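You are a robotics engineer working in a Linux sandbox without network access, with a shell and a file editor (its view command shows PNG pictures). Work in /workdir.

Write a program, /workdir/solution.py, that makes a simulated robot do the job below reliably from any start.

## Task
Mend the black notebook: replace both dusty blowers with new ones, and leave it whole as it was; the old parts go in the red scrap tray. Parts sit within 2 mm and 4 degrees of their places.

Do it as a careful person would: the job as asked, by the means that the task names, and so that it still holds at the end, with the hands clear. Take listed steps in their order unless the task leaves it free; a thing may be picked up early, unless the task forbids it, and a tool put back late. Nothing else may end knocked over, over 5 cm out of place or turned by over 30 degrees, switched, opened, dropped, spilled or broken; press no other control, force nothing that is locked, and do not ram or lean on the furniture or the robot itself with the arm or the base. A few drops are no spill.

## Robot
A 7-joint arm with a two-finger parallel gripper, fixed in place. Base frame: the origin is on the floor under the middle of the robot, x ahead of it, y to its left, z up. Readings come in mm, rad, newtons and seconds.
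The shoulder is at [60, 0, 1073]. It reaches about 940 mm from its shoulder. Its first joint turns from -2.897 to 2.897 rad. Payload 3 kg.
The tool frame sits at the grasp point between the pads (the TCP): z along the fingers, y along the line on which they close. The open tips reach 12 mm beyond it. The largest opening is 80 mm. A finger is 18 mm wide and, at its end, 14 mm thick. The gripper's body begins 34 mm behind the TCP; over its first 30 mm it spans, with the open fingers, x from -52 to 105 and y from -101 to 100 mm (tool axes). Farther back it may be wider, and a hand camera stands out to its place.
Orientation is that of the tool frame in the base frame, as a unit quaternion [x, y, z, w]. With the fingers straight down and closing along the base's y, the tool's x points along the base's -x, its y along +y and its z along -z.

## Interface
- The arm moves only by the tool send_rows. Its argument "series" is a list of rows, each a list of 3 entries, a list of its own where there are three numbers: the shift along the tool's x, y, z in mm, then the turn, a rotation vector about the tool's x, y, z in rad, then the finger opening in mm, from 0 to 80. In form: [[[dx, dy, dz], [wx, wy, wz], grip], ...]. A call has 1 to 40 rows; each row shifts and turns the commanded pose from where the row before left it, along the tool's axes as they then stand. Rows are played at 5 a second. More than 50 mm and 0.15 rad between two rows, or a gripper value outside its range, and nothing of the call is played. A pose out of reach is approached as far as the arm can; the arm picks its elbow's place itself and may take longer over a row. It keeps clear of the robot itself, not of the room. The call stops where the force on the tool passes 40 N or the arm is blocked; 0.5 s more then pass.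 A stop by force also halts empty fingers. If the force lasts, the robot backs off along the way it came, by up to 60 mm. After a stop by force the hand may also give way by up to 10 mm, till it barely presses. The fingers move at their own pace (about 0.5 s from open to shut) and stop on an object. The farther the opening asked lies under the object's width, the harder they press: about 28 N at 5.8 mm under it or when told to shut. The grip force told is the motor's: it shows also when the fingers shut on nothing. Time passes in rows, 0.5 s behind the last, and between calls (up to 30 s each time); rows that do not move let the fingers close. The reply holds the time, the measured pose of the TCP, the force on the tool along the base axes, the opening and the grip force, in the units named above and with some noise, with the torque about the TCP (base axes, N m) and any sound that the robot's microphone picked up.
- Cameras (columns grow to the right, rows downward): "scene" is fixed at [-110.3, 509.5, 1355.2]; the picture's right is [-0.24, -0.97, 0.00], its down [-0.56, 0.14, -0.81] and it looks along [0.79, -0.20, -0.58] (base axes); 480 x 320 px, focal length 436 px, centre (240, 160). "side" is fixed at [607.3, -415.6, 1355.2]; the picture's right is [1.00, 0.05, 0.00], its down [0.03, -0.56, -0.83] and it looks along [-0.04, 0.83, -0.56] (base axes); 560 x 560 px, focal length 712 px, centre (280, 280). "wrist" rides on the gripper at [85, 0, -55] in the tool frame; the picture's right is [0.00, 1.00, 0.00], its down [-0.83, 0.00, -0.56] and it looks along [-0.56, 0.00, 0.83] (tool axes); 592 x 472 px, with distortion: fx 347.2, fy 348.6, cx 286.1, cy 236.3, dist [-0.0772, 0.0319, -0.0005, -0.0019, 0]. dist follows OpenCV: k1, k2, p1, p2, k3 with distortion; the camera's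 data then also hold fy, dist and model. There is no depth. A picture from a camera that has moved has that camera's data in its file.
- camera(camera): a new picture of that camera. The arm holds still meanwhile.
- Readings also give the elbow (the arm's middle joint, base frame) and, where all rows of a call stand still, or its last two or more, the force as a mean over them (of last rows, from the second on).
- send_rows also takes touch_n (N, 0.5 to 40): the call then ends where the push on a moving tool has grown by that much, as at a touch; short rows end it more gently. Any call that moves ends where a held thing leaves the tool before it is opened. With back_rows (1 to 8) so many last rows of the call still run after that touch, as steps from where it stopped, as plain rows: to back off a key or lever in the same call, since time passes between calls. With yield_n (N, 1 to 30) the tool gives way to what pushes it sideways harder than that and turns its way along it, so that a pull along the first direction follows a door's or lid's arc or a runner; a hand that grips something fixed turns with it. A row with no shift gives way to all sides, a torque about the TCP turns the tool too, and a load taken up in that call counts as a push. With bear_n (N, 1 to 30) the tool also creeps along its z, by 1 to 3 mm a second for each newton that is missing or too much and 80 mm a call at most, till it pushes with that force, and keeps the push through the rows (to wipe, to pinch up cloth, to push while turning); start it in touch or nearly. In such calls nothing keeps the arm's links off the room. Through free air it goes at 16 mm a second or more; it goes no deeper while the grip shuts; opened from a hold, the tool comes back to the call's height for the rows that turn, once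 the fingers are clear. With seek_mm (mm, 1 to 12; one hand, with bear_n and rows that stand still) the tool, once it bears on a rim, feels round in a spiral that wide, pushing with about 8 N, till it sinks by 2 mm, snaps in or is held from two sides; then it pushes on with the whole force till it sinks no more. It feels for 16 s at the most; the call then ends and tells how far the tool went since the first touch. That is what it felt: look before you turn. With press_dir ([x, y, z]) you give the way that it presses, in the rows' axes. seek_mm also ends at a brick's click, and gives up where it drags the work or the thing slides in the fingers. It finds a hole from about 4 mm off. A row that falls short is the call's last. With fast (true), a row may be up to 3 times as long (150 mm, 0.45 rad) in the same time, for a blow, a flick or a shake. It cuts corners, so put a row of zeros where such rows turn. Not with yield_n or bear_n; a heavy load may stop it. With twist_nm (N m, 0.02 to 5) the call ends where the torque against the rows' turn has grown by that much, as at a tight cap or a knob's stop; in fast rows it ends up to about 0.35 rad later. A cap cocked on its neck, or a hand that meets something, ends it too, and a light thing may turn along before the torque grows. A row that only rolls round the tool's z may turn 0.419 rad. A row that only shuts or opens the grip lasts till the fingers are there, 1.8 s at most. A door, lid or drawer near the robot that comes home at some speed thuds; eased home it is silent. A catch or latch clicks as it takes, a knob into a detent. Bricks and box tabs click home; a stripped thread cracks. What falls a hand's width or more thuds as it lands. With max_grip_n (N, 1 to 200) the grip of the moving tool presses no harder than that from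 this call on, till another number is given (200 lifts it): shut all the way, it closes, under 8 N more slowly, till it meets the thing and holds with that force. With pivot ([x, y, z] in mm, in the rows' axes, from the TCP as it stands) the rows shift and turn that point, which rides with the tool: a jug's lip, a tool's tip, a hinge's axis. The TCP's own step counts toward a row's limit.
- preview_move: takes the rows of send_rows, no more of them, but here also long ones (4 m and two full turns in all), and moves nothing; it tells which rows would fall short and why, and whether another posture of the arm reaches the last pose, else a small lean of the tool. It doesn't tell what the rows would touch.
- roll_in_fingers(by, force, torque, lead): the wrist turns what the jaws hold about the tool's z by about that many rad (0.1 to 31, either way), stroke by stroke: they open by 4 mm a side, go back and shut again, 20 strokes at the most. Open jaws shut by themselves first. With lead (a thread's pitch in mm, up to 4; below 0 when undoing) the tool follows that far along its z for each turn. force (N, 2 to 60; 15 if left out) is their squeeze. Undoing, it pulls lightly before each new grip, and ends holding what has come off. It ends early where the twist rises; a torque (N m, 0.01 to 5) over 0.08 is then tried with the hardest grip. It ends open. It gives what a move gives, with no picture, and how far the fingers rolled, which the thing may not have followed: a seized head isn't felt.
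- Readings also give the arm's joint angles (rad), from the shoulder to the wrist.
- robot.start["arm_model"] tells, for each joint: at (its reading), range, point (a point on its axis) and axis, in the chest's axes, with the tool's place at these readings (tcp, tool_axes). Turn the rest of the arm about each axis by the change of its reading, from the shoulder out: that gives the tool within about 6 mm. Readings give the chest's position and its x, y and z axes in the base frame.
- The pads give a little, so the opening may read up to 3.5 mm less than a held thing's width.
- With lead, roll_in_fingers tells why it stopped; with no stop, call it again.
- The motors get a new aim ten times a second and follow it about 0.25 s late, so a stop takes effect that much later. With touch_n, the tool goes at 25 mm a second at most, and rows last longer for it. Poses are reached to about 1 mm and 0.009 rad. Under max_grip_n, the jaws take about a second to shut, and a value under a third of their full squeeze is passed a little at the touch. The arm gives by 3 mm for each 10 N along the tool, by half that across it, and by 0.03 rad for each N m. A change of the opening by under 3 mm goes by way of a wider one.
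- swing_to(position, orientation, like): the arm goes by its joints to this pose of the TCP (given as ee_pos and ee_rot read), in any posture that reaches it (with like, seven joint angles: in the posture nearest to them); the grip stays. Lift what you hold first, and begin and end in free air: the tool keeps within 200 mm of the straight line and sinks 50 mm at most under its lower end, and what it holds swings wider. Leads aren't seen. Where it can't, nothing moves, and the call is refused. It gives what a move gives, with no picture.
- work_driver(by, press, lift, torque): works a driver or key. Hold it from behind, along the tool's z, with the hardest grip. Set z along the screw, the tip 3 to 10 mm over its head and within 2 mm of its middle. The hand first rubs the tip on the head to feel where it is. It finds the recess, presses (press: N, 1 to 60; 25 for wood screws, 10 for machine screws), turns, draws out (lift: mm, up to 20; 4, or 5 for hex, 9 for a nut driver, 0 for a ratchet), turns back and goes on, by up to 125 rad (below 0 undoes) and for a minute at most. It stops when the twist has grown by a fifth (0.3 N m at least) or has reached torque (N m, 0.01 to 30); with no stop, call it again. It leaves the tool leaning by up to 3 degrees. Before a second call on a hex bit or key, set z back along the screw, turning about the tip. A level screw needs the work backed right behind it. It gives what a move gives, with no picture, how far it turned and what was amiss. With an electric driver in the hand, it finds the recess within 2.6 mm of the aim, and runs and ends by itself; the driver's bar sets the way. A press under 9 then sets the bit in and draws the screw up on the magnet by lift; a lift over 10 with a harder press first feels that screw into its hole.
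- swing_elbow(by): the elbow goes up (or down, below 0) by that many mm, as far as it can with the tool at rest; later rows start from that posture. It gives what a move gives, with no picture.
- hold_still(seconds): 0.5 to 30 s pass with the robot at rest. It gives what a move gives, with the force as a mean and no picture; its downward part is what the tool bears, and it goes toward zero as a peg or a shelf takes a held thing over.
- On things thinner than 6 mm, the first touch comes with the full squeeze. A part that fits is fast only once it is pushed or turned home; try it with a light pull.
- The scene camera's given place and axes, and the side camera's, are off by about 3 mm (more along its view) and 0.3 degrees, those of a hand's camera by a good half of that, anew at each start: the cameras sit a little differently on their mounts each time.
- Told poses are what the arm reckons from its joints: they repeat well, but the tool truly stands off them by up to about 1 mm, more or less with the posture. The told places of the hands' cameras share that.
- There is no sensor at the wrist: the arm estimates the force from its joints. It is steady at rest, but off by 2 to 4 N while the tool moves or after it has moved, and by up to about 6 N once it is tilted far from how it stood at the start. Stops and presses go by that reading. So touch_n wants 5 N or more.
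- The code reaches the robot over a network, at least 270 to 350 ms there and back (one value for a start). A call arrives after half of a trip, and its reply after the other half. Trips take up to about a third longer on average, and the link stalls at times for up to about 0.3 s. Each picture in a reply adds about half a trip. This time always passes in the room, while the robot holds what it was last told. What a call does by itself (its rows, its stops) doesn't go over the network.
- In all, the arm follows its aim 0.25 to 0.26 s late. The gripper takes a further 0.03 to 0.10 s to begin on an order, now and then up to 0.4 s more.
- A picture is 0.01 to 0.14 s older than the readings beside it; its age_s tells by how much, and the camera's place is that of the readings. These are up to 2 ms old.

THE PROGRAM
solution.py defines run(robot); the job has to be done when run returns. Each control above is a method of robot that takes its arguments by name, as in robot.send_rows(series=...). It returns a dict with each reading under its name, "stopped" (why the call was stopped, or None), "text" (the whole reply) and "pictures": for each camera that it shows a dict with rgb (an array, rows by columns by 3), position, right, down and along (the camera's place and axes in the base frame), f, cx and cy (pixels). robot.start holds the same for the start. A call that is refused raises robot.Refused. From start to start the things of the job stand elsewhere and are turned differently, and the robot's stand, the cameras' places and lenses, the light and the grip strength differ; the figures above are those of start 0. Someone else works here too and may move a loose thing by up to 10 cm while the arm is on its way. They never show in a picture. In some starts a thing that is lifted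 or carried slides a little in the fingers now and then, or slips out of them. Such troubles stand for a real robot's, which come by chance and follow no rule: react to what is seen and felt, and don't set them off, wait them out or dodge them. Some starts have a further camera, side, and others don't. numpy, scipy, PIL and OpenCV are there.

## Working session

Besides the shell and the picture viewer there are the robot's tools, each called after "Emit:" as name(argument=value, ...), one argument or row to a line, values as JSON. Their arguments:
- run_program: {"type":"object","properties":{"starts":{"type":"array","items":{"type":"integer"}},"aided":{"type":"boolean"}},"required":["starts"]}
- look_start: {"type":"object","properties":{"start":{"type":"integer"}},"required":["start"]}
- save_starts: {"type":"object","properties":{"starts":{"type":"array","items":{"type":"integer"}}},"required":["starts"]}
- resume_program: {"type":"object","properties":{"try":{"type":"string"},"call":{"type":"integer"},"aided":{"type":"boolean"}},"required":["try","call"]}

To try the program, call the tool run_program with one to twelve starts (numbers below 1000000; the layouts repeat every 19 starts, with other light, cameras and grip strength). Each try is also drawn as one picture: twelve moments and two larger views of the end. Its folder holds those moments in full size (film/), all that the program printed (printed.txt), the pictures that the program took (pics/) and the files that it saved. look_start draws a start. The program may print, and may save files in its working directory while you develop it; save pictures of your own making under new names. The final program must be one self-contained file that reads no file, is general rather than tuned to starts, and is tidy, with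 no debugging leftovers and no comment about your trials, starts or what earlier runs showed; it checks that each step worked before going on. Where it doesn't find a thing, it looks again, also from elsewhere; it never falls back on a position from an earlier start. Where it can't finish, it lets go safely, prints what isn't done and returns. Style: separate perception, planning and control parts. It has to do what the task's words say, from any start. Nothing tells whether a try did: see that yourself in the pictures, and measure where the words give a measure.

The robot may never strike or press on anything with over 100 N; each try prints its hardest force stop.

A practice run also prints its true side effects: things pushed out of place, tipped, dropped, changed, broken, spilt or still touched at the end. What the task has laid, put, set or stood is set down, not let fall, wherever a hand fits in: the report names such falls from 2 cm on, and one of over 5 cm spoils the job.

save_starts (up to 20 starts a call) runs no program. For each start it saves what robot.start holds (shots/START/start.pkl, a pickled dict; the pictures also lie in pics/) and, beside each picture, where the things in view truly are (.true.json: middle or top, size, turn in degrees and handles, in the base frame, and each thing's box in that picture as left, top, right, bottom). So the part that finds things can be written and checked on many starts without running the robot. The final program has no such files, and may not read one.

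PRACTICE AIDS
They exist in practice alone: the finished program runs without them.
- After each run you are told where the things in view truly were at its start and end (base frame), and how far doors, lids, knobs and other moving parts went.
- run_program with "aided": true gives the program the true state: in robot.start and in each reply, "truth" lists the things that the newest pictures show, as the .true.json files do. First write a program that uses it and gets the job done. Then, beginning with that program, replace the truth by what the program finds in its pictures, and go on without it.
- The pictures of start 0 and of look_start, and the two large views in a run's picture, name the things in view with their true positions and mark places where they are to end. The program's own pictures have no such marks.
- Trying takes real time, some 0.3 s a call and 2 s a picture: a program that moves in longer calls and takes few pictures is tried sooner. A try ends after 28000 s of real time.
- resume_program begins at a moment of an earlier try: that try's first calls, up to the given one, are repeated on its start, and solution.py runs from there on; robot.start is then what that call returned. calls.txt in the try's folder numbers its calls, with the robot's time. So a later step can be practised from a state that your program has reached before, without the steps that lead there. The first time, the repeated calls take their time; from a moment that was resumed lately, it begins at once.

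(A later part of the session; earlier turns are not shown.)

```bash
cd /workdir && cat src/5_control*
```

```text
# ======================================================================
# Control: the arm
# ======================================================================


class Setback(Exception):
    """A step did not work; it may be tried again after a new look."""


class Arm:
    """Moves the tool to poses in the base frame, and takes the wrist camera's pictures."""

    STILL = [[0, 0, 0], [0, 0, 0]]

    def __init__(self, robot):
        self.robot = robot
        self.kinematics = Kinematics(robot.start)
        self.mount = np.eye(4)
        self.bias = np.zeros(3)
        self.opening = 80.0
        self.snapped = False
        self.read(robot.start)
        self.aim = self.pose

    def read(self, reply):
        turn = Rotation.from_quat(reply["ee_rot"]).as_rotvec()
        self.pose = pose(reply["ee_pos"] - self.bias, turn)
        self.width = reply["grip_width"]
        self.listen(reply)

    def listen(self, reply):
        heard = " ".join(line for line in reply["text"].splitlines() if "heard" in line)
        if "snap" in heard or "pop" in heard:
            self.snapped = heard.rfind("snap") > heard.rfind("pop")

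    def view(self):
        """A new picture. Its camera's place also tells best where the tool stands."""
        reply = self.robot.camera(camera="wrist")
        self.listen(reply)
        view = View(reply["pictures"]["wrist"], self.mount, self.width)
        self.bias += 0.3 * (self.pose[:3, 3] - view.tool[:3, 3])
        self.pose = view.tool
        self.aim = self.aim @ pose(*offset(self.aim, view.tool).reshape(2, 3) / 2)
        return view

    def shift_mount(self, along_tool):
        self.mount = inverse(CAMERA) @ level(0, 0, along_tool) @ CAMERA @ self.mount

    def send(self, steps, end, **options):
        """Plays steps that lead to a pose; True if a touch ended them."""
        try:
            reply = self.robot.send_rows(series=[[*step, self.opening] for step in steps], **options)
        except self.robot.Refused as refusal:
            raise Setback(f"the arm refused a move ({refusal})") from refusal
        self.read(reply)
        stopped = reply["stopped"]
        short = distance(self.pose, end) > 15
        self.aim = self.pose if stopped or short else end
        if stopped and "left the tool" in stopped:
            raise Setback("a part slipped out of the fingers")
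        if stopped and not options:
            raise Setback(f"the arm was stopped ({stopped})")
        if short and not stopped:
            raise Setback("the arm fell short")
        return bool(stopped)

    def move(self, *stops, step=45.0, **options):
        """Goes through the stops in straight lines; True if a touch ended the move."""
        poses = [self.aim]
        for stop in stops:
            if np.linalg.norm(offset(poses[-1], stop) * [1, 1, 1, 100, 100, 100]) > 0.05:
                poses += self.kinematics.path(poses[-1], stop, step)
        for first in range(0, len(poses) - 1, 40):
            run = poses[first:first + 41]
            steps = [offset(a, b).reshape(2, 3).tolist() for a, b in zip(run, run[1:])]
            if self.send(steps, run[-1], **options):
                return True
        return False

    def set_fingers(self, opening, squeeze=200):
        self.opening = float(opening)
        self.send([self.STILL] * 3, self.aim, max_grip_n=squeeze)

    def press(self, depth):
        """Aims below where the tool rests, which makes it push, and eases off again."""
        self.move(raised(self.aim, -depth), step=1.0)
        self.move(raised(self.aim, self.pose[2, 3] - self.aim[2, 3]), step=2.0)


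# ======================================================================
# Control: looking at things and moving them
# ======================================================================


class Handler:
    """Finds parts and takes them to their goals. What does not work raises a Setback."""

    def __init__(self, arm, scene, planner):
        self.arm, self.scene, self.planner = arm, scene, planner
        self.load = None
        self.held = None

    def travel(self, end, opening=80.0):
        stops = self.planner.route(self.arm.aim, end, max(opening, self.arm.opening))
        self.arm.move(stops[0])
        self.arm.opening = float(opening)
        self.arm.move(*stops[1:])

    def look(self, tool, opening=80.0):
        self.travel(tool, opening)
        return self.arm.view()

    def find(self, thing):
        """Looks for a thing in its holder, where it was, from higher up and from elsewhere."""
        if thing.lost and thing.holder is not None:
            view = self.find(thing.holder)
            if self.scene.follow(view, thing):
                return view
            thing.holder = None
        for tool, around, span in self.planner.search_round(thing):
            view = self.look(tool)
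            if not thing.lost and self.scene.follow(view, thing):
                return view
            if self.scene.find(view, thing, around, span):
                return view
        thing.lost = True
        raise Setback(f"the {thing.name} was not found")

    def confirm(self, view, thing):
        """Measures a thing again, which has to be about where it was."""
        was = thing.pose
        if not (self.scene.follow(view, thing) or self.scene.follow(view, thing, 5.0)):
            thing.lost = True
        if thing.lost or distance(was, thing.pose) > 12:
            raise Setback(f"the {thing.name} was not where it had been")

    def watch(self, holder=None):
        """Measures how the load sits in the fingers, and where its holder stands."""
        self.check_grip()
        view = self.arm.view()
        self.load.pose = view.tool @ self.held
        if not view.grazes(self.load.pose):
            self.confirm(view, self.load)
            self.held = inverse(view.tool) @ self.load.pose
        if holder is not None and self.load is not self.scene.cover:
            self.confirm(view, holder)

    def check_grip(self):
        if abs(self.arm.width - self.load.kind.width + 0.5) > 4:
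            raise Setback(f"the fingers do not hold the {self.load.name}")

    def hover(self, thing, grasp):
        """Measures a part from above its grip."""
        tool = raised(settled(thing.pose) @ grasp, thing.kind.stand_off)
        self.confirm(self.look(tool, thing.kind.opening), thing)

    def close_in(self, thing, grasp):
        """Measures a part again from just above its grip; the tool's pose for that grip."""
        if self.arm.move(raised(settled(thing.pose) @ grasp, 24), step=10, touch_n=12):
            raise Setback(f"something is in the way to the {thing.name}")
        self.confirm(self.arm.view(), thing)
        return settled(thing.pose) @ grasp

    def pick(self, thing, grasp):
        arm, tool = self.arm, self.close_in(thing, grasp)
        if arm.move(raised(tool, 16), tool, step=5, touch_n=7):
            if arm.pose[2, 3] - tool[2, 3] > 3.5:
                raise Setback(f"the fingers met something at the {thing.name}")
            arm.move(raised(arm.aim, 0.8))
        arm.set_fingers(0)
        self.load, self.held = thing, inverse(arm.pose) @ thing.pose
        self.check_grip()
        self.scene.detach(thing)
        arm.move(raised(arm.aim, 8), step=2)
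        self.watch()

    def tool_for(self, goal, above=0.0, aside=(0, 0)):
        return raised(goal.pose @ level(*aside, 0) @ inverse(self.held), above)

    def put(self, goal):
        """Carries the load to its goal, sets it down, lets it go and sees that it lies there."""
        thing, arm = self.load, self.arm
        arm.move(*self.planner.carry(arm.aim, self.tool_for(goal), thing, self.held), step=18)
        self.watch(goal.holder)
        end = self.tool_for(goal)
        arm.move(raised(end, max(8, arm.aim[2, 3] - end[2, 3])))
        if goal.is_seat:
            self.seat(goal)
        else:
            self.lower(end[2, 3])
        self.release(thing.kind.stand_off)
        self.confirm(arm.view(), thing)
        if not goal.is_met(thing):
            raise Setback(f"the {thing.name} does not lie where it should")

    def lower(self, height):
        """Goes down till the load rests. A touch above the expected height is tried again."""
        for force in (6, 10):
            aim = self.arm.aim
            self.arm.move(raised(aim, height - 12 - aim[2, 3]), step=3, touch_n=force)
            if self.arm.pose[2, 3] < height + 3:
                break

    def seat(self, goal):
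        """Lowers the load into its seat, in a light grip that lets it settle. If it catches on
        the seat's edge, it is lifted and tried a little to the side."""
        arm = self.arm
        arm.snapped = False
        arm.move(self.tool_for(goal, 8), step=4, touch_n=8)
        arm.set_fingers(0, squeeze=12)
        for aside in ((0, 0), (0, -0.5), (0.8, -0.3), (-0.8, -0.3), (0, 0.7), (0, -1.3)):
            self.watch(goal.holder)
            arm.move(*(self.tool_for(goal, above, aside) for above in (7, -6)), step=2, touch_n=7)
            if arm.snapped or arm.pose[2, 3] < self.tool_for(goal, 1.2)[2, 3]:
                return
            arm.move(raised(arm.aim, 6), step=2)
        raise Setback(f"the {self.load.name} did not go into its seat")

    def push_home(self, thing, grasp):
        """Presses with both fingertips on a part that lies loose in its seat, till it snaps."""
        arm, tool = self.arm, flat(thing.pose) @ grasp
        arm.set_fingers(thing.kind.width - 14)
        arm.move(raised(tool, 25))
        self.lower(tool[2, 3] + 7)
        for depth in (3, 6):
            if not arm.snapped:
                arm.press(depth)
        arm.move(raised(arm.aim, 20), step=7)
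        if not arm.snapped:
            raise Setback(f"the {thing.name} did not snap into its seat")

    def release(self, rise):
        """Eases the squeeze before it opens, so that the part does not jump."""
        thing, self.load = self.load, None
        thing.pose = self.arm.pose @ self.held
        self.arm.set_fingers(0, squeeze=10)
        self.arm.set_fingers(0, squeeze=3)
        self.arm.set_fingers(thing.kind.opening)
        self.arm.move(raised(self.arm.aim, 20), step=7)
        self.arm.move(raised(self.arm.aim, rise - 20))

    def let_go(self):
        """Sets down what the fingers still hold, right where it is, and lifts the hand clear."""
        thing, arm = self.load, self.arm
        if thing is None:
            return
        thing.lost = True
        with suppress(Setback):
            arm.set_fingers(0)
            if arm.width > 2:
                underside = apply(arm.pose @ self.held, thing.kind.shape.underside)
                self.lower(arm.pose[2, 3] - self.planner.clearance(underside, 0, thing, TABLE))
        if arm.width > 2:
            self.release(40)
        else:
            self.load, thing.pose = None, arm.pose @ self.held
            arm.move(raised(arm.aim, 40), step=10)

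    def bring(self, thing, goals, stands=()):
        """Takes a part to one of the goals, if need be by way of a place to grip it anew."""
        for lost in (goals[0].holder, thing):
            if lost is not None and lost.lost:
                self.find(lost)
        for _ in range(2):
            plan = self.fetch(thing, partial(self.planner.next_move, thing, goals, stands))
            self.put(plan.goal)
            if plan.goal.is_seat and not self.arm.snapped:
                self.push_home(thing, plan.grasp)
            if plan.goal in goals:
                thing.holder = plan.goal.holder
                return
        raise Setback(f"no grip of the {thing.name} suits its goal")

    def fetch(self, thing, make_plan):
        """Picks a part up by a plan, which is made anew if a close look speaks against it."""
        plan = make_plan()
        try:
            self.hover(thing, plan.grasp)
            if self.planner.lack(thing, settled(thing.pose) @ plan.grasp) > 0.5:
                plan = make_plan()
                self.hover(thing, plan.grasp)
            self.pick(thing, plan.grasp)
        except Setback:
            thing.failed_grasps.append(plan.grasp)
            raise
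        thing.failed_grasps = []
        return plan


# ======================================================================
# Control: the job
# ======================================================================


class Job:
    """The steps of the repair. Each can be begun again after a setback."""

    TRIES = 10

    def __init__(self, robot):
        self.robot = robot
        self.arm, self.scene = Arm(robot), Scene()
        self.planner = Planner(self.scene, self.arm.kinematics)
        self.handler = Handler(self.arm, self.scene, self.planner)
        self.stands = []
        self.cover_seat = None

    def steps(self):
        return [("find the notebook", self.find_notebook),
                ("find the tray and the new blowers", self.survey),
                ("take the cover off", self.lay_cover_aside),
                ("look into the notebook", self.look_inside),
                ("take the heat pipe out", self.lay_pipe_aside),
                ("scrap the first dusty blower", partial(self.scrap, 0)),
                ("scrap the second dusty blower", partial(self.scrap, 1)),
                ("fit the first new blower", partial(self.fit_blower, 0)),
                ("fit the second new blower", partial(self.fit_blower, 1)),
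                ("put the heat pipe back", self.fit_pipe),
                ("put the cover back", self.fit_cover),
                ("check the scrap tray", self.check_tray)]

    def insist(self, step):
        for tries_left in reversed(range(self.TRIES)):
            try:
                return step()
            except Setback:
                with suppress(Setback):
                    self.handler.let_go()
                if not tries_left:
                    raise

    def find_notebook(self):
        """Looks at the likely places in the fixed cameras' pictures, then all round the robot."""
        kinematics = self.arm.kinematics
        plane = level(*kinematics.shoulder[:2], 755)
        places = [place for name, picture in self.robot.start["pictures"].items() if name != "wrist"
                  for place in dark_on_blue(View(picture), plane, 900)[:1]]
        places += [plane @ level(0, 0, 0, way) @ level(550, 0, 0) for way in np.arange(-3, 4) * 0.5]
        self.arm.move(raised(self.arm.aim, max(0, 1050 - self.arm.aim[2, 3])))
        for place in places:
            radius = np.clip(kinematics.radius(place) - 70, 330, 700)
            self.arm.move(hand(plane @ level(0, 0, 0, kinematics.bearing(place)), (radius, 0, 295), np.pi))
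            T = search(self.arm.view(), COVER, place, np.arange(725, 801, 15), 170)
            if T is not None:
                faces_robot = apply(inverse(T), kinematics.shoulder)[1] > 0
                self.scene.set_bench(flat(T) @ level(0, 0, 0, np.pi * faces_robot))
                return self.calibrate()
        raise Setback("the notebook was not found")

    def calibrate(self):
        """Finds how the wrist camera sits from views of the cover and a touch of its plate."""
        arm, scene, cover = self.arm, self.scene, self.scene.cover
        views, poses, T = [], [], cover.pose
        for tool in self.planner.calibration_round():
            views.append(self.handler.look(tool))
            T = fit(views[-1], COVER.shape, flat(T), (4, 4, 4, 0.006, 0.006, 0.012))
            if likeness(views[-1], COVER.shape, T) < LIKE_ENOUGH:
                raise Setback("the cover was not where it had been")
            poses.append(T)
        mount, place, misfit = solve_mount(views, poses)
        if misfit > 2.5:
            raise Setback("the views of the cover do not agree")
        arm.mount = mount
        scene.set_bench(place)
        on_plate = hand(np.eye(4), (0, 0, TIP))
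        self.handler.hover(cover, on_plate)
        tool = self.handler.close_in(cover, on_plate)
        self.handler.lower(tool[2, 3] + 2)
        self.handler.confirm(arm.view(), cover)
        gap = apply(inverse(cover.pose) @ arm.pose, (0, 0, TIP))
        arm.move(raised(arm.aim, 20), step=7)
        if np.linalg.norm(gap[:2]) > 4 or abs(gap[2]) > 9:
            raise Setback("the fingers did not touch the cover's plate")
        arm.shift_mount(-gap[2])
        scene.set_bench(raised(place, gap[2]))

    def survey(self):
        """Maps the table on both sides of the notebook, and finds the tray and the new blowers."""
        scene = self.scene
        wanted = [scene.tray, *scene.new]
        for count, (x, y) in enumerate([(-380, -45), (300, -45), (300, 40), (420, -45), (200, -45)]):
            if count > 1 and all(thing.pose is not None for thing in wanted):
                break
            place = scene.bench @ level(x, y, 0)
            for tool in self.planner.lookouts(place, 230)[:1]:
                view = self.handler.look(tool)
                scene.map_clutter(view)
                for thing in wanted:
                    if thing.pose is None:
                        scene.find(view, thing, place, 170)
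        for thing in wanted:
            if thing.pose is None:
                raise Setback(f"a {thing.name} was not found")
        scene.new.sort(key=lambda blower: self.arm.kinematics.radius(blower.pose))
        self.stands = [Goal(flat(blower.pose)) for blower in scene.new]

    def lay_aside(self, thing, spared=()):
        if thing.lost:
            self.handler.find(thing)
        goals = self.planner.parking(thing, spared)
        if not goals:
            raise Setback(f"there is no room for the {thing.name}")
        self.handler.bring(thing, goals)

    def lay_cover_aside(self):
        self.lay_aside(self.scene.cover, self.planner.parking(self.scene.pipe))

    def lay_pipe_aside(self):
        self.lay_aside(self.scene.pipe)

    def look_inside(self):
        scene = self.scene
        scene.case.lost = True
        self.handler.find(scene.case)
        half_turned = abs(offset(scene.bench, scene.case.pose)[5]) > np.pi / 2
        self.cover_seat = Goal(level(0, 0, 0, np.pi * half_turned), scene.case)
        for thing, seat in zip([scene.pipe, *scene.old], [PIPE_SEAT, *BLOWER_SEATS]):
            thing.pose, thing.holder = scene.case.pose @ seat, scene.case

    def scrap(self, index):
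        blower = self.scene.old[index]
        self.handler.bring(blower, self.planner.tray_places(blower))

    def fit_blower(self, index):
        seat = Goal(BLOWER_SEATS[index], self.scene.case)
        self.handler.bring(self.scene.new[index], [seat], self.stands)

    def fit_pipe(self):
        self.handler.bring(self.scene.pipe, [Goal(PIPE_SEAT, self.scene.case)])

    def fit_cover(self):
        """The held cover hides the notebook, which is therefore measured just before."""
        scene, handler = self.scene, self.handler
        if scene.cover.lost:
            handler.find(scene.cover)
        if distance(scene.cover.pose, scene.case.pose) < 200:
            self.lay_aside(scene.cover)
        handler.find(scene.case)
        handler.confirm(handler.look(hand(self.cover_seat.pose, (30, 0, 90))), scene.case)
        handler.bring(scene.cover, [self.cover_seat])

    def check_tray(self):
        scene = self.scene
        view = self.handler.find(scene.tray)
        for index, blower in enumerate(scene.old):
            if not scene.follow(view, blower, 4.0):
                self.handler.find(blower)
            if not self.planner.tray_places(blower)[0].is_met(blower):
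                self.scrap(index)

    def withdraw(self):
        with suppress(Setback):
            self.handler.let_go()
        with suppress(Setback):
            if self.scene.bench is not None:
                rise = self.scene.bench[2, 3] + 200 - self.arm.aim[2, 3]
                self.arm.move(raised(self.arm.aim, max(0, rise)))


def run(robot):
    job = Job(robot)
    steps = job.steps()
    try:
        while steps:
            job.insist(steps[0][1])
            steps.pop(0)
    except Setback as setback:
        print(f"Stopped: {setback}. Not done: {'; '.join(name for name, _ in steps)}.")
    job.withdraw()
```

```bash
cd /workdir && cat src/1_geometry.py src/2_things.py
```

```text
"""Replaces the two dusty blowers of the black notebook.

The bottom cover and the heat pipe are laid aside, the dusty blowers go into the scrap tray,
the new ones into their seats, and the pipe and the cover go back. Things are found by fitting
models of their edges to the pictures of the wrist camera. Every move of a part is checked by
a new look and repeated from there if it did not work. Lengths are in mm, angles in rad.
"""

from contextlib import suppress
from dataclasses import dataclass
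from functools import partial
from itertools import product
from typing import Callable

import cv2
import numpy as np
from scipy import fft
from scipy.ndimage import maximum_filter1d
from scipy.optimize import least_squares
from scipy.spatial.transform import Rotation

# ======================================================================
# Geometry
# ======================================================================


def pose(at=(0, 0, 0), turn=(0, 0, 0)):
    """A 4x4 pose from a position and a rotation vector."""
    T = np.eye(4)
    T[:3, :3] = Rotation.from_rotvec(turn).as_matrix()
    T[:3, 3] = at
    return T


def level(x, y, z, yaw=0.0):
    return pose((x, y, z), (0, 0, yaw))


def inverse(T):
    out = np.eye(4)
    out[:3, :3] = T[:3, :3].T
    out[:3, 3] = -T[:3, :3].T @ T[:3, 3]
    return out


def apply(T, points):
    return np.asarray(points, float) @ T[:3, :3].T + T[:3, 3]


def turn_of(T):
    return Rotation.from_matrix(T[:3, :3]).as_rotvec()


def offset(A, B):
    """B as seen from A: three shifts and three turns."""
    D = inverse(A) @ B
    return np.r_[D[:3, 3], turn_of(D)]


def distance(A, B):
    return np.linalg.norm(A[:3, 3] - B[:3, 3])


def yaw_of(T):
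    return np.arctan2(T[1, 0], T[0, 0])


def tilt_of(T):
    return np.arccos(min(1.0, abs(T[2, 2])))


def flat(T):
    return level(*T[:3, 3], yaw_of(T))


def settled(T):
    """A pose without its tilt, where that is too small to count."""
    return flat(T) if tilt_of(T) < 0.05 else T


def raised(T, by):
    return level(0, 0, by) @ T


def wrap(angle):
    return (angle + np.pi) % (2 * np.pi) - np.pi


def box(x, y, z):
    """An axis-parallel box, as its low and its high corner, from three spans."""
    return np.sort(np.array([x, y, z], float), axis=1).T


def walls(x, y, thickness, z):
    """The four walls round a rectangle with the outer half sizes x and y."""
    return [wall for side in (-1, 1)
            for wall in (box((-x, x), (side * y, side * (y - thickness)), z),
                         box((side * x, side * (x - thickness)), (-y, y), z))]


def faces(solids, spacing, end):
    """Points over the low (end 0) or the high (end 1) z faces of boxes."""
    points = []
    for solid in solids:
        xs, ys = (np.linspace(a, b, int(np.ceil((b - a) / spacing)) + 1) for a, b in solid.T[:2])
        points += [(x, y, solid[end, 2]) for x in xs for y in ys]
    return np.array(points)


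def crossing(starts, rays, solids):
    """How far along its ray each point enters and leaves each box."""
    rays = np.where(np.abs(rays) < 1e-9, 1e-9, rays)[..., None, :]
    low, high = ((solids[None, :, end] - starts[:, None]) / rays for end in (0, 1))
    return np.minimum(low, high).max(axis=2), np.maximum(low, high).min(axis=2)


def widened(solids, by):
    return solids + np.outer((-1, 1), np.ones(3) * by)


def rectangle(x, y):
    return [(x[0], y[0]), (x[1], y[0]), (x[1], y[1]), (x[0], y[1]), (x[0], y[0])]


def arc(x, y, radius, start=0.0, end=2 * np.pi, pieces=24):
    angles = np.linspace(start, end, pieces + 1)
    return list(zip(x + radius * np.cos(angles), y + radius * np.sin(angles)))


def rounded(x, y, radius):
    path = []
    for k, (sx, sy) in enumerate(((1, 1), (-1, 1), (-1, -1), (1, -1))):
        path += arc(sx * (x - radius), sy * (y - radius), radius,
                    k * np.pi / 2, (k + 1) * np.pi / 2, 5)
    return path + path[:1]


def mirrored(path, sx, sy=1, at=(0, 0)):
    """A mirrored and shifted path that keeps its sense of rotation."""
    return [(at[0] + sx * x, at[1] + sy * y) for x, y in path][::sx * sy]


# ======================================================================
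# The things. Each frame lies on the thing's top; as the parts sit in the
# notebook, x runs along its long side and y toward its hinges.
# ======================================================================


class Shape:
    """What a rigid thing looks like: points on its edges, and boxes for its bulk."""

    def __init__(self, solids, spacing, plane=0.0):
        self.solids = np.array(solids)
        self.underside = faces(self.solids, 7.0, 0)
        self.depth = -self.solids[:, 0, 2].min()
        self.spacing = spacing
        self.plane = plane
        self.points, self.tangents = np.zeros((0, 3)), np.zeros((0, 3))
        self.signs, self.sides = np.zeros(0), np.zeros(0)

    def edge(self, path, z, sign=0, side=0, margin=0.0):
        """Adds a level edge. Its sign is 1 where its left is the brighter side and -1 where the
        darker; its side is 1 where it shows only from its left and -1 only from its right."""
        for a, b in zip(path[:-1], path[1:]):
            a, b = np.r_[a, z], np.r_[b, z]
            length = np.linalg.norm(b - a)
            count = max(1, round((length - 2 * margin) / self.spacing))
            along = margin + (np.arange(count) + 0.5) / count * (length - 2 * margin)
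            tangent = (b - a) / length
            self.points = np.vstack([self.points, a + along[:, None] * tangent])
            self.tangents = np.vstack([self.tangents, np.tile(tangent, (count, 1))])
            self.signs = np.r_[self.signs, np.full(count, sign)]
            self.sides = np.r_[self.sides, np.full(count, side)]

    def spread(self, play):
        """The shifts and turns that each move the farthest edge by about play."""
        x, y = np.abs(self.points[:, :2]).max(axis=0)
        return play / np.array([1, 1, 1, y, x, np.hypot(x, y)])

    def block(self, path, z, sign=0, margin=0.0):
        """Adds the silhouette of an upright block with a counter-clockwise outline."""
        self.edge(path, z[0], sign, -1, margin)
        self.edge(path, z[1], sign, 1, margin)


CORNERS = list(product((-1, 1), (-1, 1)))
BLOWER_SEATS = [level(-98, 42, -6.3), level(98, 42, -6.3)]
PIPE_SEAT = level(0, 42, -3.7)
TRAY_FLOOR = -20.0
BOARD, TABLE = -28.0, -42.0
LEAFLET = np.array([box((-230, 230), (175, 400), (TABLE, 100)),
                    box((-230, 230), (215, 400), (100, 230))])


def cover_shape():
    feet = [box((sx * 96.5, sx * 127.5), (sy * 73, sy * 83), (0, 9)) for sx, sy in CORNERS]
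    shape = Shape([box((-141.5, 141.5), (-96.5, 96.5), (-3, 0)),
                   box((-49, 49), (-21.5, 21.5), (0, 9.5)), *feet], spacing=3.0)
    shape.edge(rectangle((-141.5, 141.5), (-96.5, 96.5)), 0, margin=1)
    shape.block(rectangle((-50, 50), (-21.9, 21.9)), (0, 9.5), margin=5)
    for x in range(-42, 43, 7):
        shape.edge(rectangle((x - 1.55, x + 1.55), (-16, 16)), 10.2, margin=1)
    for sx, sy in CORNERS:
        shape.edge(mirrored(rectangle((95.6, 128.3), (72.6, 83.3)), sx, sy), 9.2, margin=3)
        for y in range(22, 59, 6):
            shape.edge(mirrored(rectangle((70, 110), (y - 1.1, y + 1.1)), sx, sy), 0.2, margin=0.7)
    return shape


def case_shape():
    floor = -17.3
    posts = [(-137.5, -5), (137.5, -12), (0, 92.5), (-42, -92.5),
             *((sx * 137.5, sy * 92.5) for sx, sy in CORNERS)]
    shape = Shape([box((-145, 145), (-100, 100), (-26, floor)), *walls(145, 100, 3, (floor, 0)),
                   box((-131.5, -48.5), (-85.5, -18.5), (floor, -11)),
                   box((-34.7, 124.7), (-85.8, -28.3), (floor, -7)),
                   box((-34, 34), (-17, 11), (floor, -13.6)),
                   *(box((x - 3.8, x + 3.8), (9.2, 13.8), (floor, -14.6)) for x in (-98, 98)),
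                   *(box((x - 4.5, x + 4.5), (y - 4.5, y + 4.5), (floor, -3)) for x, y in posts)],
                  spacing=2.5, plane=-16.6)
    outside = rectangle((-145.1, 145.1), (-100.1, 100.1))
    shape.block(outside, (-26, 0.1), sign=-1, margin=2)
    shape.edge(outside, 0.3, sign=1, side=-1, margin=2)
    shape.edge(rectangle((-142.1, 142.1), (-97.1, 97.1)), 0, sign=1, side=-1, margin=12)
    shape.edge(rectangle((-142, 142), (-97, 97)), floor, sign=1, side=1, margin=12)
    shape.block([(64, -20.7), (64, 87), (-64, 87), (-64, -15)], (floor, -16), margin=1)
    shape.edge(rectangle((-131.6, -48.5), (-85.5, -18.5)), -11, sign=1, margin=1)
    shape.edge(rectangle((-128.2, -52.2), (-40.1, -22.1)), -11, sign=-1, margin=1)
    shape.block(rectangle((-34.8, 124.8), (-85.8, -28.2)), (floor, -7), sign=-1, margin=2)
    shape.block(rectangle((-34.1, 34.1), (-17.1, 11.1)), (-16, -13.6), sign=-1, margin=1)
    shape.edge(rectangle((-11, 11), (33, 51)), -14.3, sign=1, margin=1)
    for x, y in posts:
        shape.edge(arc(x, y, 2.1, pieces=16), -2.5, sign=1)
    bracket = [(29.4, 19.4), (29.4, 29.4), (19.4, 29.4), (19.4, 27.55), (27.55, 27.55),
               (27.55, 19.4), (29.4, 19.4)]
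    for seat, (sx, sy) in product(BLOWER_SEATS, CORNERS):
        shape.block(mirrored(bracket, sx, sy, seat[:2, 3]), (floor, -13.7), sign=-1, margin=0.5)
    return shape


def blower_shape():
    shape = Shape([box((-26.7, 26.7), (-11, 26.7), (-11, 0)), box((-22, 22), (-22, 0), (-11, 0)),
                   box((-11, 11), (-26.7, 0), (-11, 0))], spacing=1.5)
    outline = [(27, -11.2), (27, 27), (-27, 27), *arc(-11.2, -11.2, 15.8, np.pi, 1.5 * np.pi, 10),
               *arc(11.2, -11.2, 15.8, 1.5 * np.pi, 2 * np.pi, 10)]
    shape.edge(outline, -0.1)
    shape.edge(outline, -11.1, side=-1)
    shape.edge(arc(0, -3, 18.9, pieces=64), -0.1, sign=-1)
    shape.edge(arc(0, -3, 9.6, pieces=32), -0.4, sign=1)
    shape.edge(rectangle((-4.1, 4.1), (-26.1, -22.8)), 0, margin=0.5)
    return shape


def pipe_shape():
    tube = [((20, 55), (-3.7, 3.7)), ((55, 67), (-2, 11)), ((67, 79), (6, 20)),
            ((78, 88), (16, 30)), ((84, 94), (28, 42)), ((93, 126), (36.4, 43.8))]
    shape = Shape([box((-20, 20), (-17, 17), (-10.6, -0.2)),
                   *(box((k * 71, k * 124.6), (31.8, 45.2), (-13.5, -2.4)) for k in (-1, 1)),
                   *(box(k * np.array(x), y, (-1.5, 0.3)) for x, y in tube for k in (-1, 1))],
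                  spacing=1.5)
    spine = np.array([(22, 0), (55, 0), (79.1, 17.1), (93.2, 40.1), (121, 40.1)])
    for k in (-1, 1):
        shape.block(mirrored([(20, 7), (20, 17), (-20, 17), (-20, 7)], k, k), (-2.1, 0), margin=1)
        shape.block(mirrored([(86, 45.4), (71, 45.4), (71, 31.6), (80, 31.6)], k),
                    (-13.5, -2.3), margin=1)
        shape.edge(mirrored([(98, 31.6), (124.5, 31.6)], k), -2.3, side=1, margin=1)
        for a, b in zip(spine[:-1], spine[1:]):
            half = 3.7 * (b - a)[::-1] * [-1, 1] / np.linalg.norm(b - a)
            shape.edge(mirrored([a - half, b - half], k), 0.4, margin=2)
            shape.edge(mirrored([b + half, a + half], k), 0.4, margin=2)
    for sx, sy in CORNERS:
        shape.edge(arc(sx * 15, sy * 12, 2.3, pieces=10), 0.7, sign=1)
    return shape


def tray_shape():
    shape = Shape([box((-92, 92), (-59.5, 59.5), (-24, TRAY_FLOOR)),
                   *walls(94.8, 62.3, 2.5, (-24, -0.2))], spacing=3.0)
    shape.edge(rounded(94.8, 62.3, 10), 0, side=1)
    shape.edge(rounded(92.3, 59.9, 8), 0.1)
    return shape


def spots(path, z=0.0):
    return np.array([(x, y, z) for x, y in path], float)


def redness(rgb):
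    return (rgb[0] - rgb[1]) / (rgb[0] + rgb[1] + 1)


def red_inside(colour):
    return not redness(colour(spots(rounded(84, 52, 8), TRAY_FLOOR))) < 0.12


def dust(colour):
    """How bright a blower's housing is beside its hub: dust makes the two alike."""
    housing, hub = colour(spots(arc(0, -3, 21.5))), colour(spots(arc(0, -3, 6)))
    return housing.sum() / (hub.sum() + 1)


def marked(colour):
    """Whether a blower's red mark is where it belongs, unless it is hidden."""
    mark = colour(spots((x, -24.5) for x in range(-2, 3)))
    return not redness(mark) < redness(colour(spots(arc(0, -3, 21.5)))) + 0.06


@dataclass(frozen=True)
class Kind:
    """How a kind of thing is recognised, and how it is held."""

    shape: Shape
    cell: float                 # the grain of the search for it
    stand_off: float            # how far above it the tool stands for a good look
    coloured: Callable = lambda colour: True
    turns: float = np.pi        # the range of turns that the search tells apart
    tilts: tuple = ()           # how it may lie after a fall
    width: float = 0.0          # between the fingers
    tips: tuple = ()            # how far below its top they reach: by choice and at most
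    headings: tuple = (0.0, np.pi)

    @property
    def opening(self):
        return self.width + 7


def blower_kind(coloured):
    return Kind(blower_shape(), 1.25, 65, coloured, turns=2 * np.pi, tilts=(0.25, 0.5, 0.75),
                width=54, tips=(6.6, 10.2), headings=(0.0, np.pi, np.pi / 2, -np.pi / 2))


CASE = Kind(case_shape(), 2.0, 140, turns=2 * np.pi)
TRAY = Kind(tray_shape(), 2.0, 140, red_inside)
COVER = Kind(cover_shape(), 2.5, 105, tilts=(0.07, 0.14, 0.21), width=44, tips=(-1.3, -1.0))
PIPE = Kind(pipe_shape(), 2.0, 90, tilts=(0.09, 0.18, 0.3), width=34, tips=(8.3, 8.8))
OLD_BLOWER = blower_kind(lambda colour: marked(colour) and not dust(colour) < 0.55)
NEW_BLOWER = blower_kind(lambda colour: marked(colour) and not dust(colour) > 0.8)


class Thing:
    """A thing on the bench: where it was last seen, and the thing that it goes along with."""

    def __init__(self, name, kind):
        self.name, self.kind = name, kind
        self.pose = None
        self.holder = None
        self.lost = False
        self.failed_grasps = []

    @property
    def body(self):
        return self.pose, self.kind.shape.solids


# The hand, in the tool frame.
TIP = 12.0
CAMERA = pose((85, 0, -55), (0, -np.arctan2(85, 125), 0)) @ level(0, 0, 0, np.pi / 2)
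HAND_BODY = np.array([box((-35, 35), (-101, 101), (-64, -34)), box((-52, 35), (-50, 50), (-64, -34)),
                      box((35, 105), (-25, 25), (-80, -44))])


def finger_solids(opening):
    steps = [((-9, 9), (0, 14), (-10, TIP)), ((-9, 9), (4, 20), (-22, -4)),
             ((-10, 10), (1, 27), (-50, -16))]
    return np.array([box(x, side * (opening / 2 + np.array(y)), z)
                     for x, y, z in steps for side in (-1, 1)])
```

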